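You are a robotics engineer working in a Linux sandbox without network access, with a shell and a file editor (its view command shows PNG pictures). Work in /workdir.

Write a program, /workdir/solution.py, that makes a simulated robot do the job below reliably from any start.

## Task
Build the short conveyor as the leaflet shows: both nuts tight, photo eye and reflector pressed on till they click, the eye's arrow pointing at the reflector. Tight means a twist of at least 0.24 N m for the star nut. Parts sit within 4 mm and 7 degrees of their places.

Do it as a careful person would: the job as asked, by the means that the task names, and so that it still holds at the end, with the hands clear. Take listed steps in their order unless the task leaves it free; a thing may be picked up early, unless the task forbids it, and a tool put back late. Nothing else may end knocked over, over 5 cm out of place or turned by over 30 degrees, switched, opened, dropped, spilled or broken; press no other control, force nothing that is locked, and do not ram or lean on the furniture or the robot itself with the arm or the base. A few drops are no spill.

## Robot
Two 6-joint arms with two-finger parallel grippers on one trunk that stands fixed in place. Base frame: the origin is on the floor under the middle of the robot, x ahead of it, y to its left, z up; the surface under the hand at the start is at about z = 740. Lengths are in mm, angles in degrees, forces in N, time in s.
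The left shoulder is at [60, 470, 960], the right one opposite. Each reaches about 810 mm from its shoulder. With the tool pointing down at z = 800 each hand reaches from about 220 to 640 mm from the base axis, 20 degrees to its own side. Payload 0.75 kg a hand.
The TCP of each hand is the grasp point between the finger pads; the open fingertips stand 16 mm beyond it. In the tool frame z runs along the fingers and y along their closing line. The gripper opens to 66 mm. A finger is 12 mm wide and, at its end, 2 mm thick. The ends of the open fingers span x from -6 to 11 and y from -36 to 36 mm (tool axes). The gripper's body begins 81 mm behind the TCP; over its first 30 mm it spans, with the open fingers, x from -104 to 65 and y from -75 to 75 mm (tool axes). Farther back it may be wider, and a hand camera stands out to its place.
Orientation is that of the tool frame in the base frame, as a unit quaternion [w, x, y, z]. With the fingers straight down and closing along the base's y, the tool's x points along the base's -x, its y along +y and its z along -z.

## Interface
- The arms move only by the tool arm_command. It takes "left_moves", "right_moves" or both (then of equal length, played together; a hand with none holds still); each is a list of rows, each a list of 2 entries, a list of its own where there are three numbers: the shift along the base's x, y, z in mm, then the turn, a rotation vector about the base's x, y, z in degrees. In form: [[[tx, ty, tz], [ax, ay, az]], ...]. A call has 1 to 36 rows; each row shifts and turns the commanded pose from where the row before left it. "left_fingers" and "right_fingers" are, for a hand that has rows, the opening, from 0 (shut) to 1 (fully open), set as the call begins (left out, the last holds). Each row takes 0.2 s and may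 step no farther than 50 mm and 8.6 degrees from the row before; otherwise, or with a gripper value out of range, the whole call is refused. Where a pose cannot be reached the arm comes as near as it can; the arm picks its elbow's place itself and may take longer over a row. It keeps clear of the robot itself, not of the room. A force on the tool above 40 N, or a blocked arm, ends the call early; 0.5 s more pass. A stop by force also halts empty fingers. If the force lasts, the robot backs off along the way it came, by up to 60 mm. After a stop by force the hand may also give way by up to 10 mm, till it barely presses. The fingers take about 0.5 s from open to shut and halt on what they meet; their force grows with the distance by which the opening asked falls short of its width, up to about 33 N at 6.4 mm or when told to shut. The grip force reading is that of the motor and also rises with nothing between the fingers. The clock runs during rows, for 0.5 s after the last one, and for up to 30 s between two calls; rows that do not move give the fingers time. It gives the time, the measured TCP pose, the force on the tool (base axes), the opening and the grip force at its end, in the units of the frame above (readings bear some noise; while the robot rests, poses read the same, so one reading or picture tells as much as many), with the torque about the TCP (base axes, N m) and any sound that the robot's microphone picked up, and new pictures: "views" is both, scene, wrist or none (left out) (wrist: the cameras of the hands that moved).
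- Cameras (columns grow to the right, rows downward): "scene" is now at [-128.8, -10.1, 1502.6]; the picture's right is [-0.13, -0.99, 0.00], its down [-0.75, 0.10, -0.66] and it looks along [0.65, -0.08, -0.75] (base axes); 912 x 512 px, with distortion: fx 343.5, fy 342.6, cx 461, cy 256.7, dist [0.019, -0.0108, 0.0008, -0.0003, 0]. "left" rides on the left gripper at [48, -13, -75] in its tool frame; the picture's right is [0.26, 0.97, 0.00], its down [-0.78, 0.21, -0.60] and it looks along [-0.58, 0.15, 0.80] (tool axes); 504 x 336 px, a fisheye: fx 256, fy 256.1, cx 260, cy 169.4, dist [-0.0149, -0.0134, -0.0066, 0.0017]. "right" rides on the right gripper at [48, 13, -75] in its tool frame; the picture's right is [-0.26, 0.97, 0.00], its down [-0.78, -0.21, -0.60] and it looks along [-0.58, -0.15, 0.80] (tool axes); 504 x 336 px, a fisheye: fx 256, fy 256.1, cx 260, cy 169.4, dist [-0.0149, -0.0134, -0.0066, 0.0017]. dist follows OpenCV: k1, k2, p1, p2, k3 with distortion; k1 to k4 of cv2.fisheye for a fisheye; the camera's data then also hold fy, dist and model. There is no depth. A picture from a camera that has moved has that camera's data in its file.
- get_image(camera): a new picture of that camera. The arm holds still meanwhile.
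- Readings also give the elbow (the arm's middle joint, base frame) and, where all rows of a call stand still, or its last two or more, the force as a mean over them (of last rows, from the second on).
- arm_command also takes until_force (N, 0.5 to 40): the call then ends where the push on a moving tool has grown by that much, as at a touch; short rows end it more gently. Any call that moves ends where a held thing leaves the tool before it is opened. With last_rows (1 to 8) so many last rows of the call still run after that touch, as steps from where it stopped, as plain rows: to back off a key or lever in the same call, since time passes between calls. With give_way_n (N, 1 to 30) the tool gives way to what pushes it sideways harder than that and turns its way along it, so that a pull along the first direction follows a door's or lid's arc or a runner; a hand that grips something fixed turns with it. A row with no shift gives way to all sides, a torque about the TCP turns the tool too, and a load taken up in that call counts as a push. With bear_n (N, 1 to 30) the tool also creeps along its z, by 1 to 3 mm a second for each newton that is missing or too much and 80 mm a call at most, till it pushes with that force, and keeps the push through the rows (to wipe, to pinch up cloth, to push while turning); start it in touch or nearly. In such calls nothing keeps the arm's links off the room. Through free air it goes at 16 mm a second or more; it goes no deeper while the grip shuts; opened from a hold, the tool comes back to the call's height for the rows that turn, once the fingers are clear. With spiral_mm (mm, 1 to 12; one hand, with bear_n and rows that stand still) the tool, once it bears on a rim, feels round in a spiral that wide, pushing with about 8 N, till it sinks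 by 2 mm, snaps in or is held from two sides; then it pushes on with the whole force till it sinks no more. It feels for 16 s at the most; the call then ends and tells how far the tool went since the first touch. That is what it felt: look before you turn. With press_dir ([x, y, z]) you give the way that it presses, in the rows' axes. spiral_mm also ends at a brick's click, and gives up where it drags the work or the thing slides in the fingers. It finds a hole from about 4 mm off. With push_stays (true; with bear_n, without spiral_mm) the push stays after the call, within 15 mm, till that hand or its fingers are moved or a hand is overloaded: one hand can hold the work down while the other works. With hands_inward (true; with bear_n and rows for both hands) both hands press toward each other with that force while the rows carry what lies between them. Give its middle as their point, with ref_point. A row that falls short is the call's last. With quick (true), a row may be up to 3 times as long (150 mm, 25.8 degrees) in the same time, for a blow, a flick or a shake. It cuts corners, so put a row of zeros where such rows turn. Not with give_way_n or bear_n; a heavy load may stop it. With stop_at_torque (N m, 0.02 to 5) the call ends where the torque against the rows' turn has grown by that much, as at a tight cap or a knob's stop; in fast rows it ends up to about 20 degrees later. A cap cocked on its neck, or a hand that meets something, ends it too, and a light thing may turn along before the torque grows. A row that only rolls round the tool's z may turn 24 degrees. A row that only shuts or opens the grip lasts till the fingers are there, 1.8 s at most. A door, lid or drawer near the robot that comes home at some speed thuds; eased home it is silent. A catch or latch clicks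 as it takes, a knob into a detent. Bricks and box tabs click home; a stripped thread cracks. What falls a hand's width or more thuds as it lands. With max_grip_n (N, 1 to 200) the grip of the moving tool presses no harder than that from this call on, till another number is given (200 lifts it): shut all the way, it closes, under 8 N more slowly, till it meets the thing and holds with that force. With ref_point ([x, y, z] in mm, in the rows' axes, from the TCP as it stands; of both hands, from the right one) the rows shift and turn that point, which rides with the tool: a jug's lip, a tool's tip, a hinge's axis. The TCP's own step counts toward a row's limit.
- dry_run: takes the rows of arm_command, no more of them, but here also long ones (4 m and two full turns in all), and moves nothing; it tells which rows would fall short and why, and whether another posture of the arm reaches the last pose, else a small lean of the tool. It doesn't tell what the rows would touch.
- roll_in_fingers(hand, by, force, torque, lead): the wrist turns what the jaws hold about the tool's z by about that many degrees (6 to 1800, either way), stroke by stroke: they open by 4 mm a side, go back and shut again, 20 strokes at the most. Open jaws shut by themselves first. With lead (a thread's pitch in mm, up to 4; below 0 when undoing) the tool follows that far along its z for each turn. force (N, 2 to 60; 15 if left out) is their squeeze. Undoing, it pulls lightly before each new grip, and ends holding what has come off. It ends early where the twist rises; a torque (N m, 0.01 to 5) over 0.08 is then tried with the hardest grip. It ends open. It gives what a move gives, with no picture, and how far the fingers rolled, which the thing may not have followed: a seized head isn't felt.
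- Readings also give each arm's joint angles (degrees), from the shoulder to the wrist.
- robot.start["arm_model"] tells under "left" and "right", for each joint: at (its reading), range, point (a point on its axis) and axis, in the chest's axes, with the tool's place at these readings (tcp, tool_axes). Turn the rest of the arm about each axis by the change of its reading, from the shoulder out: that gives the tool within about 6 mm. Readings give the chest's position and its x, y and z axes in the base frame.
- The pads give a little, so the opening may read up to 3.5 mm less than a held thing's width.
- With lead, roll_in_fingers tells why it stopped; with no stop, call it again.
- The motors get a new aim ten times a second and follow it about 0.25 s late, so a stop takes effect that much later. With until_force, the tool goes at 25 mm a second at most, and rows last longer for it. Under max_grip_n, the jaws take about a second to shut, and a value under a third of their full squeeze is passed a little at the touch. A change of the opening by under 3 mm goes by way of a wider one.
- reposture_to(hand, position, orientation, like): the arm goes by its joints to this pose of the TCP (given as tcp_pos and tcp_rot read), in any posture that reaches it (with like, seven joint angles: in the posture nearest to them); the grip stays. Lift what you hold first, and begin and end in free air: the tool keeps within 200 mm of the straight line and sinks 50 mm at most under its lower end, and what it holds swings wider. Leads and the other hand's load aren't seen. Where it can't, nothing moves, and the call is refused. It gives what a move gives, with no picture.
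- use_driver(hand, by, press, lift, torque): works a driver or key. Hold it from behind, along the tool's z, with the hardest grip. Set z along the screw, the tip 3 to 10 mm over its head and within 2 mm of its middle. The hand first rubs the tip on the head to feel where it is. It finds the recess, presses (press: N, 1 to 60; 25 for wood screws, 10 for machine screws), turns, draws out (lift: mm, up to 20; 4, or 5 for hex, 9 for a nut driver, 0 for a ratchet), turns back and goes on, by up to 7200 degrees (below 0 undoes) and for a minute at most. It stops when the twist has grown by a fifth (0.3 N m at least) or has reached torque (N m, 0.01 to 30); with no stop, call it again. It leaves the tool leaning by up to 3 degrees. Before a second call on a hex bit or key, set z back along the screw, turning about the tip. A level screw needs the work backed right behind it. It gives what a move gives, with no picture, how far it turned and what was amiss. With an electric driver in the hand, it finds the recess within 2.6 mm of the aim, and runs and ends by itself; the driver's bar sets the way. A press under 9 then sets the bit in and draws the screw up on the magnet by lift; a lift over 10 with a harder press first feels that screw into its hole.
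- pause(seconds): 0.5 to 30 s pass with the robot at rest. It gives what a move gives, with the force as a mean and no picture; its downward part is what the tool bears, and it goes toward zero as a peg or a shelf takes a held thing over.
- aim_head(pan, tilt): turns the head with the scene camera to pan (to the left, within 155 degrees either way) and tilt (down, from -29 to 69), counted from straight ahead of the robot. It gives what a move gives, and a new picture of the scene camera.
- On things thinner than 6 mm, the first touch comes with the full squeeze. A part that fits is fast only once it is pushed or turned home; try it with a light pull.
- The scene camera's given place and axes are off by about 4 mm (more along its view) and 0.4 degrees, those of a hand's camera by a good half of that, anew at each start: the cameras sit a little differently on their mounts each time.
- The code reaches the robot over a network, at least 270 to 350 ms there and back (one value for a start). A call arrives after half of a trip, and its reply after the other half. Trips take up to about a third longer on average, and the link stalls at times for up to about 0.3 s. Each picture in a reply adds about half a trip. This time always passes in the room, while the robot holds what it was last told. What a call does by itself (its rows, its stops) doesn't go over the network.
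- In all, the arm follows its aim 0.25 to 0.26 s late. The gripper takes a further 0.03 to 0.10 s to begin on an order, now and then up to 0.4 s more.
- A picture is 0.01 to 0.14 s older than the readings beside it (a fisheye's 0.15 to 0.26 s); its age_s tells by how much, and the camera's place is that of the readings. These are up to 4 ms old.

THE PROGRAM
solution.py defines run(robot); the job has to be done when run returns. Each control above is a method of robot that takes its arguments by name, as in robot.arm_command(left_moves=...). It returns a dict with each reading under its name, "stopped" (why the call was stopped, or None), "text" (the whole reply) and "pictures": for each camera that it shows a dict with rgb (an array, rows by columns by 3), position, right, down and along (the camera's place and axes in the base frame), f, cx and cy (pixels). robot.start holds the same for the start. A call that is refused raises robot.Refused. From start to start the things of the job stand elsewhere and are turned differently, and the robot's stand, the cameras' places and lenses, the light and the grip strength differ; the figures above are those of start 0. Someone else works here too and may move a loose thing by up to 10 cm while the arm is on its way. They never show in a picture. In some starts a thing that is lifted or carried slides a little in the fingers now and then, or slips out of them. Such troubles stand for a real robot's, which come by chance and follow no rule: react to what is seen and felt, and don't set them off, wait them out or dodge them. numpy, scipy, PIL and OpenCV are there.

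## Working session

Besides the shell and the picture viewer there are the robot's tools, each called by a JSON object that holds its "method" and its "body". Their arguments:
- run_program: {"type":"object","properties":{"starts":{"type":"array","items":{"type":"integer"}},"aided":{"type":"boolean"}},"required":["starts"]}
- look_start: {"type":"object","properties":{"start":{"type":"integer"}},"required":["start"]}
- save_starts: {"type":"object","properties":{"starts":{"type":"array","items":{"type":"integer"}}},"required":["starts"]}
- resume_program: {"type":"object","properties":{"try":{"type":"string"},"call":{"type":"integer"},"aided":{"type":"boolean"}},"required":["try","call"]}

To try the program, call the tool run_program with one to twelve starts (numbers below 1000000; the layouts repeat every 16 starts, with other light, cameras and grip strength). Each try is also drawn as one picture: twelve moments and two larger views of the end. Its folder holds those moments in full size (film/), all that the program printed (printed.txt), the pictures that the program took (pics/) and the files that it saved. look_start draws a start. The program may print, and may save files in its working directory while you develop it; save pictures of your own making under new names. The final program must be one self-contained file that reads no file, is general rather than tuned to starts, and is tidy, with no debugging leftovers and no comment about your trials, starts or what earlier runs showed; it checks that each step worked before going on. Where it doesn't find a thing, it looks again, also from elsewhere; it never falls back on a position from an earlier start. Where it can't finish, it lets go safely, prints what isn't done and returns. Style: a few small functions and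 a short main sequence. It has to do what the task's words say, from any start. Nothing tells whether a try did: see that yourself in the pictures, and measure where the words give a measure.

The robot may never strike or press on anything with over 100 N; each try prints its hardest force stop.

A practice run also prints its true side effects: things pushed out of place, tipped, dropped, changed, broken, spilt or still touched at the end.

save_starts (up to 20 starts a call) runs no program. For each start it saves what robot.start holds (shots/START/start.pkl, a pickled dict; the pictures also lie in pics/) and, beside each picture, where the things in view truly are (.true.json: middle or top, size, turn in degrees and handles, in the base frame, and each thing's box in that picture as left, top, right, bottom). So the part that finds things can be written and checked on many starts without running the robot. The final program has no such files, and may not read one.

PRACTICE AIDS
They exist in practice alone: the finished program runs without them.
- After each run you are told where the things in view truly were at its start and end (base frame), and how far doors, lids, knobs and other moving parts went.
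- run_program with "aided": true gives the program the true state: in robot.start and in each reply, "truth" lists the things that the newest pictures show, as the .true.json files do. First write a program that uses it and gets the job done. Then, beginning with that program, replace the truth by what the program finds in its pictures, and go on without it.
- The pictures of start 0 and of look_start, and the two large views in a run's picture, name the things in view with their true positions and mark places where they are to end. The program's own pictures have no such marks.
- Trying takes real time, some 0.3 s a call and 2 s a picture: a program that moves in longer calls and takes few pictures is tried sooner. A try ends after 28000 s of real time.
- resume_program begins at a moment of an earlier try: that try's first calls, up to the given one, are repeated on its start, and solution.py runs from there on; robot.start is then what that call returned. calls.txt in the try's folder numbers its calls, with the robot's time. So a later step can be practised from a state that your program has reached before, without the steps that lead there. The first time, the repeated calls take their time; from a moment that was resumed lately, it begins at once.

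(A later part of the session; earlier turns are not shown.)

```bash
cd /workdir && cat src/a_geom.py src/b_shapes.py
```

```text
"""Builds the short conveyor of the leaflet with two arms.

The scene camera finds the parts; the hand cameras fit edge models to them for grasping and fitting.
Lengths are in mm and angles in degrees; a pose is a 4 x 4 matrix in the base frame.
"""
import collections
import dataclasses
import functools
import itertools

import cv2
import numpy as np
from scipy.optimize import least_squares
from scipy.spatial import ConvexHull
from scipy.spatial.transform import Rotation

BENCH = 740.0


# ---------------------------------------------------------------- poses

def pose(position=(0, 0, 0), rotation=np.eye(3)):
    matrix = np.eye(4)
    matrix[:3, :3], matrix[:3, 3] = rotation, position
    return matrix


def shift(x=0.0, y=0.0, z=0.0):
    return pose((x, y, z))


def turn(x=0.0, y=0.0, z=0.0):
    return pose(rotation=cv2.Rodrigues(np.radians([x, y, z], dtype=float))[0])


def from_twist(six):
    return shift(*six[:3]) @ turn(*six[3:])


def twist(matrix):
    return np.r_[matrix[:3, 3], Rotation.from_matrix(matrix[:3, :3]).as_rotvec(degrees=True)]


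def inv(matrix):
    return pose(-matrix[:3, :3].T @ matrix[:3, 3], matrix[:3, :3].T)


def apply(matrix, points):
    return np.asarray(points, float) @ matrix[:3, :3].T + matrix[:3, 3]


def step_between(a, b):
    """Shift and turn, in base axes, that lead from pose a to pose b."""
    return twist(pose(b[:3, 3] - a[:3, 3], b[:3, :3] @ a[:3, :3].T))


def stepped(a, six):
    return pose(a[:3, 3] + six[:3], (turn(*six[3:]) @ a)[:3, :3])


def on_bench(x, y, yaw):
    return shift(x, y, BENCH) @ turn(z=yaw)


def heading(vector):
    return np.degrees(np.arctan2(vector[1], vector[0]))


def wrap(angle):
    return (angle + 180) % 360 - 180


def unit(vectors):
    return vectors / (np.linalg.norm(vectors, axis=-1, keepdims=True) + 1e-9)


def first(pair):
    return pair[0]


# ---------------------------------------------------------------- shapes

AMPLE = 20.0  # a gap that needs no closer measure


def box(x0, x1, y0, y1, z0, z1):
    return np.array(list(itertools.product((x0, x1), (y0, y1), (z0, z1))), float)


def post(x, y, radius, z0, z1, sides=12):
    angles = np.arange(sides) * 2 * np.pi / sides
    return np.array([(x + radius * np.cos(a), y + radius * np.sin(a), z) for z in (z0, z1) for a in angles])


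def drum(radius, half_length, sides=24):
    return post(0, 0, radius, -half_length, half_length, sides)[:, [0, 2, 1]]


class Shape:
    """A union of convex solids, with points spread along its edges.

    Edges whose faces meet at a cosine over `crease` count only where they form the outline.
    Marks are polygons drawn on its faces.
    """

    def __init__(self, solids, step=2.0, crease=0.8, lowest=-1e9, marks=()):
        def spread(a, b, left, right):
            count = max(1, round(np.linalg.norm(b - a) / step))
            return [(a + (b - a) * (n + 0.5) / count, unit(b - a), left, right) for n in range(count)]

        self.solids, self.planes, rows = solids, [], []
        for corners in solids:
            hull = ConvexHull(corners)
            self.planes.append(np.unique(hull.equations.round(5), axis=0))
            for face, neighbours in enumerate(hull.neighbors):
                for k, other in enumerate(neighbours):
                    normals = hull.equations[[face, other], :3]
                    if face < other and normals[0] @ normals[1] < 0.9999:
                        rows += spread(*corners[np.delete(hull.simplices[face], k)], *normals)
        self.faces, self.starts = np.vstack(self.planes), np.cumsum([0] + [len(p) for p in self.planes[:-1]])
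        points, along, left, right = np.array(rows).transpose(1, 0, 2)
        out, one, two = (self.distance(points + 0.2 * (a * left + b * right)) < 0
                         for a, b in ((1, 1), (1, -1), (-1, 1)))
        keep = (out == (one ^ two)) & ~(out & one & two) & (points[:, 2] > lowest)
        rows = list(itertools.compress(rows, keep))
        for mark in marks:
            for a, b in zip(mark, np.roll(mark, 1, 0)):
                rows += spread(a, b, np.ones(3), -np.ones(3))
        self.points, self.along, self.left, self.right = np.array(rows).transpose(1, 0, 2)
        self.sharp = (self.left * self.right).sum(1) < crease
        self.corners = np.vstack(solids)
        self.bounds = self.corners.min(0), self.corners.max(0)
        self.radius = np.linalg.norm(self.corners, axis=1).max()

    def distance(self, points):
        return np.maximum.reduceat(self.faces[:, :3] @ points.T + self.faces[:, 3:], self.starts).min(0)

    def nearest(self, points):
        near = ((points > self.bounds[0] - AMPLE) & (points < self.bounds[1] + AMPLE)).all(1)
        return self.distance(points[near]).min(initial=AMPLE)

    def hides(self, eye, points, margin=-0.05):
        length = np.linalg.norm(points - eye, axis=1)
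        rays, hidden = (points - eye) / length[:, None], np.zeros(len(points), bool)
        for planes in self.planes:
            slope = rays @ planes[:, :3].T + 1e-12
            reach = (margin - planes[:, :3] @ eye - planes[:, 3]) / slope
            enter, leave = np.where(slope < 0, reach, 0).max(1), np.where(slope > 0, reach, 1e9).min(1)
            hidden |= (enter < leave) & (enter < length - 0.6)
        return hidden


def gap(body, others):
    """The room between a body, which is a shape with its pose, and other bodies."""
    (shape, place), least = body, AMPLE
    for other, there in others:
        relative = inv(there) @ place
        if np.linalg.norm(relative[:3, 3]) < shape.radius + other.radius:
            least = min(least, other.nearest(apply(relative, shape.points)),
                        shape.nearest(apply(inv(relative), other.points)))
    return least


SLOTS, STOP_SLOT, RAIL, POST = (-114, -38, 38, 114), 156.2, 82, (114, 108)


def frame_solids():
    """The frame's x runs from the blue end to the pick end; its z counts from the bench."""
    side, x = [box(-175, 175, 86.6, 92, 0, 50)], -175
    for middle, half, floor in [(slot, 5.7, 34) for slot in SLOTS] + [(STOP_SLOT, 4.9, 24)]:
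        side += [box(x, middle - half, 72, 92, 0, 50), box(middle - half, middle + half, 72, 92, 0, floor)]
        x = middle + half
    side += [box(x, 175, 72, 92, 0, 50), box(105, 123, 100, 116, 29, 66), box(108.5, 119.5, 105.4, 110.6, 66, 76),
             post(0, RAIL, 3.8, 50, 84, 8), post(-76, RAIL, 3, 50, 60, 8), post(76, RAIL, 3, 50, 60, 8)]
    across = [box(-174.3, -148.4, -72, 72, 29, 57), box(120, 160, -72, 72, 2, 11), box(-169, -132, -72, 72, 2, 12)]
    return across + side + [solid * (1, -1, 1) for solid in side]


def nut_solids():
    outline = [(sx * x, sy * y) for x, y in ((0.9, 17), (3.3, 15.4), (6.6, 11.4)) for sx in (1, -1) for sy in (1, -1)]
    lobes = np.array([(x, y, z) for x, y in outline for z in (9.4, 19.6)])
    return [apply(turn(z=angle), lobes) for angle in (0, 60, 120)] + [post(0, 0, 7, 0, 9.4)]


def fingers(opening, *sections):
    """Both fingers in the tool frame, from the tip back through the sections."""
    finger = np.vstack([box(-0.2, 9.8, 0, 2, 16, 16), *sections]) + (0, opening / 2, 0)
    return [finger, finger * (1, -1, 1)]


def fingertips(opening):
    section = [(-14.9, 4, -25), (21.6, 4, -25), (-17, 19.8, -25), (17.6, 19.8, -25)]
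    return Shape(fingers(opening, section), crease=-2, lowest=-22)


@functools.cache
def jaws(opening):
    sections = box(-6, 6, 0, 2, 16, 16), box(-19, 24, 4, 23, -32, -32), box(-27, 31, 6, 26, -81, -52)
    return Shape(fingers(opening, *sections), step=6)


@functools.cache
def hand(opening):
    body = [box(-35, 35, -75, 75, -140, -81), box(-104, 65, -28, 28, -140, -81), box(38, 58, -26, 26, -90, -69)]
    return Shape(jaws(opening).solids + body, step=6)


TRUNK_FRONT, TRUNK_TOP = 180, 830
SHOULDERS = [post(60, y, radius, TRUNK_TOP, top) for y in (-470, 470) for radius, top in ((135, 842), (85, 1000))]
TRUNK = Shape([box(-100, TRUNK_FRONT, -560, 560, 790, TRUNK_TOP), *SHOULDERS], step=25)


# ---------------------------------------------------------------- the kinds of parts

DOWN = turn(y=180)  # the tool pointing down, its camera looking along x
PAD = 9  # from the TCP on to the middle of the pads
LEANS = (0, 10, 20, 30, 42, 55)
HALF_TURNS = np.array([turn(), turn(z=180)])
Grip = collections.namedtuple("Grip", "pick hold width opening cost")


def grips(at, width, yaws=(0,), leans=LEANS, aside=0, skews=(0,)):
    """Tool poses in a part's frame, with the middle of the pads at a point or so far aside of it.

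    A skewed pick turns the part as the fingers shut, so the hold differs from it.
    """
    found = []
    for yaw, lean, skew in itertools.product(yaws, sorted({*leans, *(-lean for lean in leans)}), skews):
        pads, tool = shift(*at) @ turn(z=yaw) @ shift(x=-aside * np.sign(lean)), turn(y=-lean) @ DOWN @ shift(z=-PAD)
        found.append(Grip(pads @ turn(z=skew) @ tool, pads @ tool, width, min(width + 16 + abs(skew), 66),
                          aside / 50 + abs(skew) / 20 + max(-lean, 0) / 15))
    return found


def side_grips(height, yaw):
    """Grips for a long part that lies on its side; they leave its middle free for the other hand."""
    side = shift(z=height / 2) @ turn(z=yaw) @ turn(x=90)
    return [grip._replace(pick=side @ grip.pick, hold=side @ grip.hold)
            for grip in grips((0, 0, 2), height, (0, 180), (10, 20, 30, 42), aside=42)]


@dataclasses.dataclass(eq=False)
class Kind:
    name: str
    paint: str  # the colour by which it is found
    shape: Shape
    coloured: slice  # the solids that have this colour
    grips: list
    alike: list = tuple(HALF_TURNS)  # turns that leave it as it was
    tumbles: list = ()  # turns that lay it on another side
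    raised: float = 0  # by what it lies on
    weight: float = 0.1  # in kg

    def patch(self):
        return Shape(self.shape.solids[self.coloured], step=50)

    @property
    def long(self):
        return self.shape.radius > 60

    def rests(self):
        turns = [turn(), *self.tumbles]
        return [shift(z=self.raised - apply(t, self.shape.corners)[:, 2].min()) @ t for t in turns]

    def lift(self, place, target):
        """How far the higher end of a part at this place stands over its target."""
        low, high = self.shape.bounds
        ends = (low + high) / 2 + np.outer((-0.5, 0.5), (high - low) * (high - low == max(high - low)))
        return (apply(place, ends) - apply(target, ends))[:, 2].max()

    def tools(self, places, phase):
        """The tool poses, by turn and grip, that pick or hold it at the places."""
        own = np.array(self.alike)[:, None] @ np.array([getattr(grip, phase) for grip in self.grips])
        return places[..., None, None, :, :] @ own


@dataclasses.dataclass(eq=False)
class Thing:
    kind: Kind
    place: np.ndarray

    @property
    def body(self):
        return self.kind.shape, self.place

    @property
    def flat(self):
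        """Whether it lies on its side in such a way that it takes two hands to stand it up."""
        return self.kind in (STOP, BAR) and self.place[2, 2] < 0.5


STOP_SOLIDS = [np.vstack([box(-10, 10, -70.7, 70.7, 2.7, 57.3), box(-7.3, 7.3, -68, 68, 0, 60)]),
               box(-3.9, 3.9, -85, 85, 0, 24)]
ROLLER_SOLIDS = [np.vstack([drum(24, 68), drum(22, 70.5)]), drum(5, 85, 12)]
BAR_HOLES = [post(x, 0, r, z, z, 16)[:16] for x, r in ((-76, 3.3), (0, 4.5), (76, 3.3)) for z in (0, 26)]
ARROW = np.array([(-6, 5, 38), (6, 5, 38), (0, -6.5, 38)])
ARROW_BASE = np.array([(-3.7, 3.7, 38), (3.7, 3.7, 38)])
REFLECTOR_SOLIDS = [box(-16.8, 16.8, -3.8, 3.8, 15, 43.8), box(-14, 14, -10, 10, 0, 14)]
ROLLS = [half @ turn(y=angle) for half in HALF_TURNS for angle in (0, 12, -12, 23, -23, 30, -30, 36, -36, 42, -42, 48, -48)]
FRAME_GRIPS = [grip for x in (-130, -76, 76, 140, 166) for y in (-RAIL, RAIL)
               for grip in grips((x, y, 40), 20, (0, 180), LEANS[:4])]
FRAME_GRIPS += [grip for y in (-35, 35) for grip in grips((-161.3, y, 47), 26, (90, 270), LEANS[:5])]

FRAME = Kind("frame", "blue", Shape(frame_solids(), step=4, lowest=3), slice(1), FRAME_GRIPS, [turn()])
STOP = Kind("end stop", "yellow", Shape(STOP_SOLIDS, crease=0.5), slice(2),
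            grips((0, 0, 42), 20, [90]) + grips((0, 0, 42), 20, [90], (42, 55), 50, (0, 20, -20, 35, -35))
            + side_grips(60, 90), tumbles=[turn(y=90)])
ROLLER = Kind("plain roller", "grey", Shape(ROLLER_SOLIDS, step=3, crease=0.5), slice(1),
              grips((0, 0, 0), 48, [90], LEANS[:5]), ROLLS, raised=5, weight=0.47)
BRAKE = dataclasses.replace(ROLLER, name="brake roller", paint="black")
BAR = Kind("guide bar", "white", Shape([box(-175, 175, -10, 10, 0, 26)], step=3, marks=BAR_HOLES), slice(1),
           grips((0, 0, 15), 20) + side_grips(26, 0), tumbles=[turn(x=90)])
NUT = Kind("star nut", "red", Shape(nut_solids(), crease=-2), slice(3), grips((0, 0, 15), 30, [90]),
           [turn(z=angle) for angle in range(0, 360, 60)])
EYE = Kind("photo eye", "teal", Shape([box(-14, 14, -10, 10, 0, 38)], marks=[ARROW]), slice(1),
           grips((0, 0, 25), 20, (0, 180)) + grips((0, 0, 25), 28, (90, 270)), [turn()], [turn(x=90), turn(y=90)])
REFLECTOR = Kind("reflector", "orange", Shape(REFLECTOR_SOLIDS), slice(1),
                 grips((0, 0, 30), 8) + grips((0, 0, 30), 34, [90]), tumbles=[turn(x=90), turn(y=90)])
KIT = [FRAME, STOP, BAR, BAR, BRAKE, ROLLER, ROLLER, ROLLER, NUT, NUT, EYE, REFLECTOR]
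```

```bash
cd /workdir && cat src/c_view.py src/h_look.py
```

```text
# ---------------------------------------------------------------- pictures

PAINTS = {  # ranges of hue, saturation and value, once the picture is scaled to the bench's green
    "green": ((75, 155), (0.11, 0.36), (0.3, 0.7)),
    "blue": ((195, 235), (0.33, 1), (0.1, 9)),
    "teal": ((156, 192), (0.33, 1), (0.08, 9)),
    "yellow": ((37, 62), (0.5, 1), (0.15, 9)),
    "orange": ((14, 35), (0.62, 1), (0.2, 9)),
    "red": ((-15, 14), (0.4, 1), (0.12, 9)),
    "white": ((-60, 88), (0, 0.24), (0.3, 9)),
    "grey": ((-60, 300), (0, 0.125), (0, 9)),
    "black": ((-60, 300), (0, 0.3), (0, 0.24)),
}


def camera_pose(picture):
    axes = np.array([picture["right"], picture["down"], picture["along"]]).T
    return pose(picture["position"], Rotation.from_matrix(axes).as_matrix())


def sample(image, uv, method=cv2.INTER_LINEAR):
    return cv2.remap(image, uv.astype(np.float32), None, method)


class View:
    """A picture, its camera's pose, and the shapes (with their poses) that may stand in its way."""

    def __init__(self, picture, camera, blockers=()):
        self.picture, self.camera, self.blockers = picture, camera, list(blockers)
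        self.rgb, self.masks = picture["rgb"].astype(np.float32), {}
        self.is_scene = picture["model"] != "fisheye"

    def project(self, points):
        x, y, z = np.moveaxis(apply(inv(self.camera), points), -1, 0)
        k = self.picture["dist"]
        if not self.is_scene:
            radius = np.hypot(x, y) + 1e-9
            angle = np.minimum(np.arctan2(radius, z), 1.4)
            scale = angle * np.polyval([k[3], k[2], k[1], k[0], 1], angle ** 2) / radius
            u, v = x * scale, y * scale
        else:
            x, y = x / np.maximum(z, 1), y / np.maximum(z, 1)
            r2 = np.minimum(x * x + y * y, 3)
            scale = np.polyval([k[4], k[1], k[0], 1], r2)
            u = x * scale + 2 * k[2] * x * y + k[3] * (r2 + 2 * x * x)
            v = y * scale + 2 * k[3] * x * y + k[2] * (r2 + 2 * y * y)
        return np.stack([self.picture["f"] * u + self.picture["cx"], self.picture["fy"] * v + self.picture["cy"]], -1)

    def shows(self, points):
        """Which of the points lie in the picture, with nothing known before them."""
        uv, (height, width) = self.project(points), self.rgb.shape[:2]
        seen = ((uv > 3) & (uv < (width - 4, height - 4))).all(1)
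        if not self.is_scene:
            seen &= np.hypot(*(uv - (self.picture["cx"], self.picture["cy"])).T) < 250
        for shape, place in self.blockers:
            back = inv(place)
            seen[seen] = ~shape.hides(apply(back, self.camera[:3, 3]), apply(back, points[seen]), margin=1.0)
        return seen

    def edges(self, shape, place):
        """The shape's visible edge points, their pixels, the edges' normals there, and their directions."""
        eye = apply(inv(place), self.camera[:3, 3])
        rays = eye - shape.points
        seen = shape.sharp | (((rays * shape.left).sum(1) > 0) ^ ((rays * shape.right).sum(1) > 0))
        seen[seen] = self.shows(apply(place, shape.points[seen]))
        seen[seen] = ~shape.hides(eye, shape.points[seen])
        points = shape.points[seen]
        uv = self.project(apply(place, points))
        along = unit(self.project(apply(place, points + 0.1 * shape.along[seen])) - uv)
        return points, uv, along[:, ::-1] * (-1, 1), shape.along[seen]

    def slopes(self, place, points, uv, normals):
        """How far edge points move along their normals as their shape shifts or turns about each axis."""
        return np.array([((self.project(apply(stepped(place, 0.01 * axis), points)) - uv) * normals).sum(1)
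                         for axis in np.eye(6)]).T / 0.01

    def doubt(self, shape, place, point):
        """How far off a point of the shape would be after a fit from here, with edges a pixel off."""
        slopes = self.slopes(place, *self.edges(shape, place)[:3])
        lever = np.c_[np.eye(3), np.radians(np.cross(place[:3, :3] @ point, np.eye(3)))]
        return np.sqrt(np.trace(lever @ np.linalg.inv(slopes.T @ slopes + 0.01 * np.eye(6)) @ lever.T))

    def nearest_edges(self, uv, normals, reach):
        """Offsets along the normals to the likeliest edge within reach, and how clear that edge is."""
        steps = np.arange(-reach - 0.5, reach + 0.6, 0.5)
        lines = uv[:, None] + steps[:, None] * normals[:, None]
        beside = (normals[:, ::-1] * (1, -1))[:, None]
        profile = sum(sample(self.rgb, lines + k * beside, cv2.INTER_CUBIC) for k in (-1, 0, 1)) / 3
        slope, steps = np.linalg.norm(profile[:, 2:] - profile[:, :-2], axis=2), steps[2:-2]
        before, at, after = slope[:, :-2], slope[:, 1:-1], slope[:, 2:]
        peaks = at * ((at >= before) & (at >= after) & (at > 4))
        best = np.arange(len(uv)), np.argmax(np.sqrt(peaks) * np.exp(-1.4 * (steps / reach) ** 2), axis=1)
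        fine = 0.25 * (before - after)[best] / np.minimum((before - 2 * at + after)[best], -1e-6)
        return steps[best[1]] + fine.clip(-1, 1), np.minimum(peaks[best] / 30, 1)

    def fit(self, shape, place, spread, reaches=(6, 4, 3, 2, 2)):
        """Moves the shape onto the picture's edges; spread tells how far off the place may be, axis by axis.

        Gives the share of its edge points that were found, in which rare directions count more, and the new place.
        """
        prior, start = 10 / np.array(spread, float) ** 2, place
        for reach in reaches:
            points, uv, normals, along = self.edges(shape, place)
            if len(points) < 12:
                return 0.0, start
            offsets, clear = self.nearest_edges(uv, normals, reach)
            slopes = self.slopes(place, points, uv, normals)
            step, back = np.zeros(6), step_between(place, start)
            for scale in (reach, reach / 2, reach / 4, reach / 5):
                weighted = slopes.T * clear / (1 + ((offsets - slopes @ step) / scale) ** 2)
                step = np.linalg.solve(weighted @ slopes + np.diag(prior), weighted @ offsets + prior * back)
            place = stepped(place, step)
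        axis = np.abs(along).argmax(1)
        found = (np.abs(offsets - slopes @ step) < 0.7) & (clear > 0)
        return np.average(found, weights=np.bincount(axis)[axis] ** -0.5), place

    def aligned(self, shape, place):
        """The place that suits the picture's edges best if the camera's axes are off by some degrees."""
        points, _, normals, _ = self.edges(shape, place)
        smooth = cv2.GaussianBlur(self.rgb, (0, 0), 1.5)
        gradient = (cv2.Sobel(smooth, -1, 1, 0) + 1j * cv2.Sobel(smooth, -1, 0, 1)) / 8
        field = (gradient ** 2).sum(2) / ((np.abs(gradient) ** 2).sum(2) + 30)
        points, wanted = points[::2], (normals[::2] @ (1, -1j)) ** 2

        def agreement(trial):
            u, v = self.project(apply(trial, points)).round().astype(int).T
            return (field[v.clip(0, field.shape[0] - 1), u.clip(0, field.shape[1] - 1)] * wanted).real.sum()

        swings = itertools.product(np.arange(-8, 8.1, 0.6), np.arange(-8, 8.1, 0.6), range(-4, 5, 2))
        return max((self.camera @ turn(*swing) @ inv(self.camera) @ place for swing in swings), key=agreement)

    def hsv(self):
        pixels = cv2.blur(self.rgb, (5, 5)).reshape(-1, 3)
        greenness = pixels[:, 1] / (pixels[:, [0, 2]].max(1) + 25)
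        bench = np.median(pixels[greenness >= np.percentile(greenness, 90)], axis=0)
        hsv = cv2.cvtColor(self.rgb / bench * np.float32([0.415, 0.5, 0.405]), cv2.COLOR_RGB2HSV)
        hsv[..., 0] = (hsv[..., 0] + 60) % 360 - 60
        return hsv

    def glare(self):
        """A mask of the overexposed pixels, whose colour is lost."""
        return (self.rgb.max(2) > 238) & (self.rgb.min(2) > 205)

    def painted(self, paint):
        if paint not in self.masks:
            hue, saturation, value = cv2.split(self.hsv)
            mask = cv2.inRange(self.hsv, *np.array(PAINTS[paint], float).T) > 0
            if paint == "grey":
                mask |= self.glare | (value < 0.2) | (np.abs(hue - 225) < 40) & (saturation < 0.28)
            if paint == "white":
                mask |= self.glare | (value > 0.72) & (saturation < 0.24) | (value > 0.58) & (saturation < 0.1)
            self.masks[paint] = mask.astype(np.float32)
        return self.masks[paint]

    def covered(self, things):
        """A mask of the pixels that the shapes, with their poses, cover."""
        mask = np.zeros(self.rgb.shape[:2], np.uint8)
        for shape, place in things:
            for solid in shape.solids:
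                points = np.vstack([solid, *((np.roll(solid, k, 0) + solid) / 2 for k in (1, 2, 4))])
                points = apply(place, points)
                points = points[(points - self.camera[:3, 3]) @ self.camera[:3, 2] > 0]
                if len(points) > 2:
                    cv2.fillConvexPoly(mask, cv2.convexHull(self.project(points).round().astype(np.int32)), 1)
        return mask

    def open(self):
        """A mask of the pixels in which the bench and what is sought on it may show."""
        mask = 1 - cv2.dilate(self.covered(self.blockers), np.ones((3, 3)))
        if not self.is_scene:
            mask &= cv2.circle(mask * 0, (int(self.picture["cx"]), int(self.picture["cy"])), 255, 1, -1)
        return mask.astype(np.float32)

    def leave_out(self, bodies):
        self.open = self.open * (1 - self.covered(bodies))
        self.blockers += bodies

    def brightness(self, points):
        return sample(self.rgb, self.project(points)[None]).mean()

    def coloured(self, kind, place):
        """The share of the kind's patch that shows its colour or glints."""
        patch = self.covered([(kind.patch, place)]) * self.open > 0
        return np.maximum(self.painted(kind.paint)[patch], self.rgb[patch].max(1) > 248).sum() / (patch.sum() + 10)

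    def match(self, kind, centre, radius, rest, yaws):
        """The (score, place) near the centre at which the kind's patch covers its colour best."""
        patch, eye = apply(rest, kind.patch.corners), self.camera[:3, 3]
        size, level = np.linalg.norm(patch[:, :2], axis=1).max(), BENCH + patch[:, 2].mean()
        cell = max(0.7 * np.linalg.norm(eye - (*centre, level)) / self.picture["f"], size / 45, radius / 60)
        half, span = int((size + 45) / cell), int(radius / cell)
        steps = np.arange(-half - span, half + span + 1) * cell
        uv = self.project(np.stack(np.broadcast_arrays(centre[0] + steps, centre[1] + steps[:, None], level), -1))
        seen, colour = sample(self.open, uv), sample(self.painted(kind.paint) * self.open, uv)
        best = 0.0, on_bench(*centre, 0) @ rest
        for yaw in yaws if colour.sum() * cell ** 2 > 100 else ():
            inside = np.zeros((2 * half + 1,) * 2, np.float32)
            for solid in kind.patch.solids:
                rays = apply(on_bench(*centre, yaw) @ rest, solid) - eye
                flat = (eye[:2] + rays[:, :2] * (level - eye[2]) / rays[:, 2:] - centre) / cell + half
                cv2.fillConvexPoly(inside, cv2.convexHull(np.int32(flat * 16)), 1, shift=4)
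            ring = cv2.dilate(inside, np.ones((7, 7))) - inside
            hit, area, spill = (cv2.matchTemplate(image, template, cv2.TM_CCORR)
                                for image, template in ((colour, inside), (seen, inside), (colour, ring)))
            _, score, _, at = cv2.minMaxLoc(hit / (0.85 * area + spill + 0.15 * inside.sum()))
            best = max(best, (score, on_bench(*(centre + (np.array(at) - span) * cell), yaw) @ rest), key=first)
        return best

    def find(self, kind, centre, radius, rests):
        """The (score, place) of a part of this kind within the radius of the centre, lying in one of these ways."""
        step, best = 9 if kind.long else 20, (0.0, None)
        for tumbled, rest in enumerate(rests):
            _, place = self.match(kind, centre, radius, rest, range(0, 360 if kind is FRAME else 180, step))
            yaws = heading((place @ inv(rest))[:3, 0]) + np.linspace(-0.6, 0.6, 7) * step
            score, place = self.match(kind, place[:2, 3], 12, rest, yaws)
            best = max(best, (score - 0.06 * bool(tumbled), place), key=first)
        return best

    def settle(self, kind, place):
        """The (score, place) with the best fit to the edges, of those that the kind's colour can't tell apart."""
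        middle = apply(place, kind.patch.corners.mean(0))
        halves = HALF_TURNS[:2 if kind in (FRAME, EYE) or place[2, 2] < 0.5 else 1]
        away = unit((middle - self.camera[:3, 3]) * (1, 1, 0))
        starts = [shift(*(middle + step * away)) @ half @ shift(*-middle) @ place
                  for half in halves for step in (0, -7, -14, 7)]
        fits = [self.fit(kind.shape, start, (5, 5, 1, 0.3, 0.3, 5), (6, 4, 3, 2, 2)[self.is_scene:]) for start in starts]
        return max(((score * self.coloured(kind, place), place) for score, place in fits), key=first)


# ---------------------------------------------------------------- looking

PANS = (0, 15, -15)


@dataclasses.dataclass
class Load:
    """A part in a hand."""
    arm: Arm
    part: Thing
    grip: Grip
    held: np.ndarray  # its pose in the tool frame
    origin: np.ndarray  # where it was picked up
    target: np.ndarray = None  # its pose on the frame, once it is bound there
    tries: int = 0
    turned: float = 0

    def tool_for(self, place):
        return place @ inv(self.held)

    @property
    def gripped(self):
        return abs(self.arm.width - self.grip.width) < 6


class Watcher:
    """Keeps track of where things are."""

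    def __init__(self, robot):
        self.hands, self.layout, self.scene_error = Hands(robot), None, np.eye(4)
        self.load = None  # what a hand holds
        self.placed = None  # the load that was let go at its seat and doesn't count as fitted yet

    def scene(self, pan):
        picture = self.hands.call("aim_head", pan=pan, tilt=50)["pictures"]["scene"]
        return View(picture, self.scene_error @ camera_pose(picture))

    def get_ready(self, pan):
        """Finds the whole kit on the bench and calibrates the arms on the frame."""
        self.hands.send({arm: arm.commands([arm.parking]) for arm in self.hands.arms}, fingers=66)
        view = self.scene(pan)
        bench = Bench(view)
        bench.confine(view)
        things = find_parts(view, KIT)
        if len(things) < len(KIT):
            raise Trouble("some parts of the kit are not to be seen")
        frame = calibrate(self.hands, things[0].place)
        self.scene_error = shift(*(frame - things[0].place)[:2, 3])
        for thing in things:
            thing.place = self.scene_error @ thing.place
        things[0].place = frame
        self.layout = Layout(self.hands.arms, bench, things)

    def survey(self, pan):
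        """Looks over the bench for things that aren't where they were."""
        def evidence(part):
            edges, _ = view.fit(part.kind.shape, part.place, (3, 3, 1, 0.3, 0.3, 3), (3, 2, 2))
            return max(view.coloured(part.kind, part.place), edges - 0.15)

        layout, view = self.layout, self.scene(pan)
        layout.bench.confine(view)
        self.find_frame(view)
        set_in = [self.placed.part] if self.placed else []
        view.leave_out([layout.assembly] + [part.body for part in set_in])
        there = {part: evidence(part) for part in layout.parts if part not in set_in}
        view.leave_out([part.body for part in there if there[part] > 0.5])
        for part in there:
            for found in find_parts(view, [part.kind]) if there[part] <= 0.5 else ():
                view.blockers.pop()
                if evidence(found) > there[part] + 0.2:
                    part.place = found.place

    def find_frame(self, view):
        """Follows the frame in a scene picture, if it has moved."""
        def fit(start):
            return view.fit(shape, start, (8, 8, 1, 0.3, 0.3, 4), (4, 3, 2, 2))

        shape, expected = self.layout.assembly
        score, place = fit(expected)
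        if score < 0.55 and (found := search(view, FRAME)[1]) is not None:
            score, place = max((score, place), fit(view.settle(FRAME, found)[1]), key=first)
        if np.abs(step_between(expected, place) * (1, 1, 0, 0, 0, 3)).max() > 6:
            self.layout.frame.place = on_bench(*planar(place))

    def view(self, arm):
        picture = self.hands.picture(arm)
        return View(picture, arm.tool @ arm.mount, [(jaws(round(arm.width)), arm.tool)])

    def look_at(self, arm, part):
        """Corrects the part's place from a picture of the hand's camera."""
        def fit(start):
            score, place = view.fit(kind.shape, start, (5, 5, 2, 0.5, 0.5, 4), (8, 6, 4, 3, 2, 2))
            return score * (view.coloured(kind, place) > (0.3 if score > 0.78 else 0.6)), place

        view, kind = self.view(arm), part.kind
        view.blockers.append(self.layout.assembly)
        view.open = view.open * (1 - view.covered(self.layout.others(part)))
        score, place = fit(part.place)
        if score < 0.75:
            starts = [shift(x, y) @ part.place for x, y in itertools.product(range(-20, 21, 10), repeat=2)]
            found = [view.find(kind, part.place[:2, 3], radius, [rest])[1]
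                     for radius in (25, 130) for rest in kind.rests()]
            starts += [view.settle(kind, start)[1] for start in found if start is not None]
            score, place = max(map(fit, starts), key=first)
        if score < 0.6:
            raise Trouble(f"the {kind.name} isn't where it was")
        if kind is EYE:
            place = max(place @ HALF_TURNS, key=lambda each: view.brightness(apply(each, ARROW_BASE)))
        part.place = place

    def look_at_frame(self, view):
        """The frame's pose as this arm, bent by its load, has to reckon with it."""
        def fit(start):
            return view.fit(shape, start, (6, 6, 6, 1, 1, 2), (8, 6, 4, 3, 2, 2))

        shape, expected = self.layout.assembly
        score, place = max(fit(expected), fit(shift(z=5) @ expected), key=first)
        if score < 0.65:
            offsets = itertools.product((-9, 0, 9), (-9, 0, 9), [2], [0], [0], (-4, 0, 4))
            score, place = max((score, place), *(fit(stepped(expected, offset)) for offset in offsets), key=first)
        if score < 0.5:
            raise Trouble("the frame isn't where it was")
        self.layout.frame.place = on_bench(*planar(place))
        return place

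    def look_in_hand(self):
        """Finds how the held part sits in the fingers; gives a view of what lies beyond it."""
        load = self.load
        view = self.view(load.arm)
        own = View(view.picture, load.arm.mount, [(jaws(round(load.arm.width)), np.eye(4))])
        shape, down = load.part.kind.shape, -load.arm.tool[2, :3]
        score, held = own.fit(shape, load.held, (1.5, 0.5, 1.5, 0.3, 0.7, 0.3), (4, 3, 2, 2))
        for enough, slides, tips in ((0.7, (0, 4, 8, 13), (0, -6, 6)),
                                     (0.55 * load.part.kind.long, (0, 6, -6, -11), range(-24, 25, 6))):
            for slid, tipped in itertools.product(slides, tips) if score < enough else ():
                start = shift(*slid * down) @ shift(z=PAD) @ turn(y=tipped) @ shift(z=-PAD) @ load.held
                other, place = own.fit(shape, start, (3, 0.7, 3, 1, 3, 1), (8, 6, 4, 3, 2, 2))
                score, held = max((score, held), (other - 0.15, place), key=first)
        if score < 0.3 and load.part.kind.long or not load.gripped:
            raise Trouble(f"the {load.part.kind.name} doesn't sit in the fingers")
        load.held, load.part.place = held, load.arm.tool @ held
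        view.blockers.append(load.part.body)
        return view
```

```bash
cd /workdir && cat src/d_arm.py src/e_bench.py
```

```text
# ---------------------------------------------------------------- arms

JOINTS = [0, 1, 3, 4, 5, 6]
WRIST, STRAIGHT = 200, 606  # from the TCP back to the wrist, and from there to the shoulder at most
HAND_CORNERS = np.vstack([box(-104, 65, -28, 28, -81, -81), box(-35, 35, -75, 75, -81, -81),
                          box(58, 58, -26, 26, -69, -69)])[::2]
HARD = 10.0  # the cost from which a pose is out of the question
PLAY = np.array([0.17, 0.62, 0.33, 0.11, 0.19, 0.15])  # how far friction lets each joint trail its command
MORE_PLAY, SAG = np.array([[0, 0.6, 0.1, 0, 0, 0], [0, 1.3, 0.4, 0, 0, 0]]) / 500  # for each mm of reach


class Trouble(Exception):
    """A step went wrong; a new look may mend it."""


class Arm:
    """Kinematics of one arm, with the joint and camera offsets that calibration finds."""

    def __init__(self, name, start):
        model, chest = start["arm_model"][name], np.array(start["chest position"])
        self.name = name
        self.at = np.array(model["at"])[JOINTS]
        self.axes = unit(np.array(model["axis"])[JOINTS])
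        self.points = np.array(model["point"])[JOINTS] + chest
        self.home = pose(model["tcp"] + chest, Rotation.from_matrix(np.array(model["tool_axes"]).T).as_matrix())
        self.shoulder, self.side = self.points[1], np.sign(self.points[1, 1])
        self.parking = shift(200, 564 * self.side, 1050) @ turn(z=20 * self.side) @ DOWN
        self.offsets, self.slack = np.zeros(6), np.zeros(6)
        self.read(start)
        self.axis = self.commands()[0][:3, 2]  # the z of the commanded pose
        self.mount = inv(self.tool) @ camera_pose(start["pictures"][name])

    def read(self, reply):
        w, x, y, z = reply[self.name + "_tcp_rot"]
        tcp = pose(reply[self.name + "_tcp_pos"], Rotation.from_quat([x, y, z, w]).as_matrix())
        self.joints = self.inverse(tcp, np.array(reply[self.name + "_joint angles"])[JOINTS])
        self.width = reply[self.name + "_gripper_width"]

    @property
    def rolled(self):
        """How far the last joint has turned the tool about its z."""
        return -self.side * self.joints[5]

    @property
    def tool(self):
        return self.forward(self.joints + self.offsets)

    @property
    def parked(self):
        return np.linalg.norm((self.tool - self.parking)[:3, 3]) < 60

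    def forward(self, joints, jacobian=False):
        moved, columns = np.eye(4), []
        for angle, axis, point in zip(joints - self.at, self.axes, self.points):
            columns.append((moved[:3, :3] @ axis, apply(moved, point)))
            moved = moved @ shift(*point) @ turn(*(axis * angle)) @ shift(*-point)
        tool = moved @ self.home
        if not jacobian:
            return tool
        return tool, np.array([np.r_[np.radians(np.cross(a, tool[:3, 3] - p)), a] for a, p in columns]).T

    def inverse(self, tool, guess=None):
        if guess is None:
            base = heading(tool[:3, 3] - WRIST * tool[:3, 2] - self.shoulder)
            mirror = np.sign(self.axes[0, 2])
            guess = [mirror * base, 30, 70, 0, 80, mirror * (base - heading(tool[:3, 1]) + 90)]
        joints = np.array(guess, float)
        for _ in range(25):
            now, jacobian = self.forward(joints, True)
            step = np.linalg.solve(jacobian.T @ jacobian + 1e-3 * np.eye(6), jacobian.T @ step_between(now, tool))
            joints += step * min(1, 20 / (np.abs(step).max() + 1e-9))
            if np.abs(step).max() < 0.002:
                break
        return wrap(joints)

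    def strain(self, tools, weight=0.0):
        """How ill each of the tool poses suits the arm with a load; from HARD on it is out of reach."""
        def angle(a, b):
            return np.degrees(np.arccos(np.clip((a * b).sum(-1), -1, 1)))

        along, up = tools[..., :3, 2], np.array([0, 0, 1.0])
        reach = tools[..., :3, 3] - WRIST * along - self.shoulder
        stretch, out, side = np.linalg.norm(reach, axis=-1), unit(reach), unit(np.cross(up, reach))
        fold = np.arccos(np.minimum(stretch / STRAIGHT, 1))
        forearm = out * np.cos(fold)[..., None] + np.cross(side, out) * np.sin(fold)[..., None]
        hinge, bend = unit(np.cross(forearm, along)), angle(forearm, along)
        roll, shoulder = angle(hinge, tools[..., :3, 1]), angle(out, up) - np.degrees(fold) - 11
        torque = (1.1 * np.linalg.norm(reach[..., :2], axis=-1)
                  + (0.25 + weight) * np.linalg.norm((tools[..., :3, 3] - self.shoulder)[..., :2], axis=-1))
        corners = HAND_CORNERS @ np.swapaxes(tools[..., :3, :3], -1, -2) + tools[..., None, :3, 3]
        off_trunk = np.maximum(corners[..., 0] - TRUNK_FRONT, corners[..., 2] - TRUNK_TOP).min(-1)
        excess = [(torque - 960) / 24, (stretch - 520) / 24, (260 - stretch) / 15, (shoulder - 62) / 2.5,
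                  (22 - bend) / 4, (bend - 112) / 4, (angle(hinge, side) - 60) / 8, (roll - 150) / 6,
                  angle(along, -up) / 30, (angle(along, -up) - 56) / 2, (28 - off_trunk) / 5]
        return (np.maximum(excess, 0) ** 2).sum(0) + roll / 300

    def way(self, a, b, step=25):
        """The poses that the tool passes between two poses."""
        begin, end = self.inverse(a), self.inverse(b)
        count = 2 + int(max(np.linalg.norm((b - a)[:3, 3]) / step, np.abs(end - begin)[[0, 3, 4, 5]].sum() / 7))
        return [pose(position, self.forward(joints)[:3, :3])
                for position, joints in zip(np.linspace(a[:3, 3], b[:3, 3], count), np.linspace(begin, end, count))]

    def softness(self, joints):
        """How far the joints sag below their commands, and how far friction lets them trail."""
        out = np.linalg.norm((self.forward(joints)[:3, 3] - self.shoulder)[:2])
        return SAG * out, PLAY + MORE_PLAY * out

    def commands(self, goals=(), speed=30):
        """Commanded poses, one for each row, that lead the soft joints through the goals."""
        def command(joints):
            sag, play = self.softness(joints)
            return self.forward(joints - sag + slack * play)

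        slack, turned = self.slack, self.joints
        path = [command(self.joints)]
        for a, b in zip([self.tool, *goals], goals):
            for tool in self.way(a, b, speed)[1:]:
                aim = self.inverse(tool) - self.offsets
                moving = np.abs(aim - turned) > 0.05
                slack, turned = np.where(moving, np.sign(aim - turned), slack), np.where(moving, aim, turned)
                step = step_between(path[-1], command(aim))
                rows = 1 + int(max(np.linalg.norm(step[:3]) / (speed + 12), np.linalg.norm(step[3:]) / 8.4))
                path += [stepped(path[-1], step * (row + 1) / rows) for row in range(rows)]
        return path

    def took(self, command, before):
        """Notes where in its play each joint stands after a move."""
        sag, play = self.softness(self.joints)
        slack = np.clip((wrap(self.inverse(command) - self.joints) + sag) / play, -1, 1)
        self.slack = np.where(np.abs(self.joints - before) > 0.25, (slack + np.sign(slack)) / 2, slack)


class Hands:
    """Sends moves to the robot and keeps the arms' readings."""

    def __init__(self, robot):
        self.robot, self.reply, self.last_picture, self.sounds = robot, robot.start, {}, ""
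        self.left, self.right = self.arms = [Arm(name, robot.start) for name in ("left", "right")]

    def call(self, control, **arguments):
        try:
            return self.note(getattr(self.robot, control)(**arguments))
        except self.robot.Refused as refusal:
            raise Trouble(refusal) from refusal

    def note(self, reply):
        self.reply = reply
        self.sounds += str(reply.get("heard", ""))
        for arm in self.arms:
            arm.read(reply)
        return reply

    @property
    def clicked(self):
        """Whether a catch was heard to take, and not to come apart again."""
        return max(self.sounds.rfind("snap"), self.sounds.rfind("click")) > self.sounds.rfind("pop")

    def send(self, paths, fingers=None, still=0, **options):
        """Plays a path of commanded poses for each arm."""
        steps = {arm: [step_between(a, b) for a, b in zip(path, path[1:])] for arm, path in paths.items()}
        count, before = max(map(len, steps.values())) + still, {arm: arm.joints for arm in paths}
        for begin in range(0, count, 36):
            for arm, rows in steps.items():
                rows = (rows + [np.zeros(6)] * count)[begin:min(begin + 36, count)]
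                options[arm.name + "_moves"] = [[row[:3].tolist(), row[3:].tolist()] for row in rows]
                if fingers is not None:
                    options[arm.name + "_fingers"] = float(np.clip(fingers / 66, 0, 1))
            stopped = self.call("arm_command", **options)["stopped"]
            if stopped:
                break
        for arm, path in paths.items():
            if stopped:
                arm.slack = arm.slack * ("until_force" in options)
                arm.axis = arm.commands()[0][:3, 2]
            else:
                arm.took(arm.forward(arm.joints) if "bear_n" in options else path[-1], before[arm])
                arm.axis = (path[-1] @ inv(path[0]))[:3, :3] @ arm.axis
        if stopped and ("left the tool" in stopped or not {"bear_n", "until_force", "stop_at_torque"} & set(options)):
            raise Trouble(stopped)
        return self.reply

    def move(self, arm, *goals, speed=30, **options):
        return self.send({arm: arm.commands(goals, speed)}, **options)

    def reach(self, arm, goal, within=1.0, speed=15, **options):
        """Moves to the goal and makes up for what the soft joints leave over."""
        for _ in range(4):
            self.move(arm, goal, speed=speed, **options)
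            if np.linalg.norm(step_between(arm.tool, goal) * (1, 1, 0.4, 2, 2, 2)) < within:
                break

    def rest(self, arms, rows, **options):
        return self.send({arm: arm.commands() for arm in arms}, still=rows, **options)

    def roll(self, arm, angle, step=8.4, **options):
        """Turns the tool about its commanded z, so that the last joint alone moves."""
        start, angles = arm.commands()[0], np.linspace(0, angle, 2 + int(abs(angle) / step))
        return self.send({arm: [stepped(start, np.r_[0, 0, 0, each * arm.axis]) for each in angles]}, **options)

    def find_axis(self, arm, angle):
        """Rolls the free hand by a wide angle; its wobble to the side tells the commanded z."""
        side, parts, leans = unit(np.cross((0, 0, 1), arm.tool[:3, 3] - arm.shoulder)), 6, []
        for _ in range(parts):
            self.roll(arm, angle / parts)
            leans.append(side @ arm.forward(arm.joints)[:3, 2])
        phases = np.radians(angle / parts * np.arange(1 - parts, 1))
        _, aside, ahead = np.linalg.lstsq(np.c_[np.ones(parts), np.cos(phases), np.sin(phases)], leans, rcond=None)[0]
        arm.axis = unit(arm.axis + aside * side + ahead * np.cross(side, arm.axis))

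    def relax(self, arm):
        """Takes the push off a hand: a move that stops at once sets its command to where it stands."""
        back = unit(np.array(self.reply[arm.name + "_wrist_force"]) + (0, 0, 0.1))
        self.send({arm: [shift(*back * way) @ arm.tool for way in (0, 4, 8, 12)]}, until_force=0.5)

    def press(self, arm, force, *goals, **options):
        """Bears down for a moment; gives the reply to that."""
        reply = self.send({arm: arm.commands(goals)}, still=4, bear_n=force, press_dir=[0, 0, -1], **options)
        if not reply["stopped"]:
            self.relax(arm)
        return reply

    def picture(self, arm):
        self.last_picture[arm] = self.rest([arm], 1, views="wrist")["pictures"][arm.name]
        return self.last_picture[arm]


# ---------------------------------------------------------------- the bench

CELL = 4.0
GRID = np.stack(np.meshgrid(np.arange(120, 1100, CELL), np.arange(-900, 900, CELL), [BENCH], indexing="ij"), -1)[:, :, 0]


def signed_distance(mask):
    """How far each cell of a map lies outside the mask; inside it, below zero."""
    mask = mask.astype(np.uint8)
    return CELL * (cv2.distanceTransform(1 - mask, cv2.DIST_L2, 5) - cv2.distanceTransform(mask, cv2.DIST_L2, 5))


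def cells(points):
    index = ((points[..., :2] - GRID[0, 0, :2]) / CELL).round().astype(int).clip(0, np.array(GRID.shape[:2]) - 1)
    return index[..., 0], index[..., 1]


def filled(mask):
    return cv2.fillConvexPoly(np.zeros(mask.shape, np.uint8), cv2.convexHull(cv2.findNonZero(np.uint8(mask))), 1)


def blobs(mask, smallest):
    """The connected pieces of a mask with at least so many pixels, the largest first."""
    _, labels, stats, _ = cv2.connectedComponentsWithStats(np.uint8(mask))
    return [labels == k + 1 for k in np.argsort(-stats[1:, 4]) if stats[k + 1, 4] >= smallest]


def footprints(bodies):
    """A map of the bench cells that lie under the bodies."""
    mask = np.zeros(GRID.shape[:2], np.uint8)
    for shape, place in bodies:
        cv2.fillConvexPoly(mask, cv2.convexHull(np.int32(np.column_stack(cells(apply(place, shape.corners))[::-1]))), 1)
    return mask


class Bench:
    """Maps of the bench top and of the leaflet and bins on it, made from a scene picture."""

    def __init__(self, view):
        green = cv2.morphologyEx(view.painted("green"), cv2.MORPH_OPEN, np.ones((3, 3)))
        top, uv = filled(np.any(blobs(green, 0.25 * blobs(green, 1)[0].sum()), axis=0)), view.project(GRID)
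        fixed = np.zeros_like(top)
        for mask, smallest, beyond in ((view.painted("white") * ((view.hsv[..., 2] > 0.6) | view.glare), 1500, 1000),
                                       (view.painted("red"), 250, 10)):
            for blob in blobs(cv2.morphologyEx(mask, cv2.MORPH_CLOSE, np.ones((3, 3))), smallest):
                if (filled(blob) & (1 - top)).sum() > beyond:
                    fixed |= cv2.dilate(filled(blob), np.ones((3, 3)))
        self.inside = -signed_distance(sample(top, uv))
        self.clear = signed_distance(sample(fixed, uv))
        self.room = np.minimum(self.inside, self.clear)

    def confine(self, view):
        """Keeps the search in a scene picture to the free bench top."""
        mask = np.zeros_like(view.open)
        u, v = view.project(GRID[self.room > 0]).round().astype(int).clip(0, np.array(mask.shape[::-1]) - 1).T
        mask[v, u] = 1
        view.open = view.open * cv2.dilate(mask, np.ones((3, 3)))

    def gap(self, body):
        """The room between a body and the bench top or what stands fixed on it; the leaflet leans back."""
        points = apply(body[1], body[0].points)
        height = points[:, 2] - BENCH
        return min((self.clear[cells(points)] + 0.25 * height).min(), 2 * height.min())


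def search(view, kind):
    """The best (score, place) of a kind anywhere on the bench."""
    colour = sample(view.painted(kind.paint) * view.open, view.project(GRID))
    size = np.ptp(kind.patch.corners, axis=0)[:2].max()
    amount, rough = cv2.GaussianBlur(colour, (0, 0), min(size, 80) / 4 / CELL), []
    yaws = range(0, 360 if kind is FRAME else 180, 30 if size < 60 else 10)
    least, radius = max(0.35 * amount.max(), 0.02), 0.5 * size + (170 if kind is FRAME else 15)
    while amount.max() > least and len(rough) < 8:
        centre = GRID[np.unravel_index(amount.argmax(), amount.shape)][:2]
        rough.append(view.match(kind, centre, radius, kind.rests()[0], yaws))
        amount[(np.abs(GRID[..., :2] - centre) < radius).all(2)] = 0
    return max((view.find(kind, place[:2, 3], 30, kind.rests()) for _, place in sorted(rough, key=first)[-2:]),
               key=first, default=(0.0, None))


def find_parts(view, kinds):
    """A Thing for each of the kinds that shows; what is found is left out of the further search."""
    things = []
    for kind in kinds:
        score, place = search(view, kind)
        if score > 0.35:
            things.append(Thing(kind, place if kind is NUT else view.settle(kind, place)[1]))
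            view.leave_out([things[-1].body])
    return things
```

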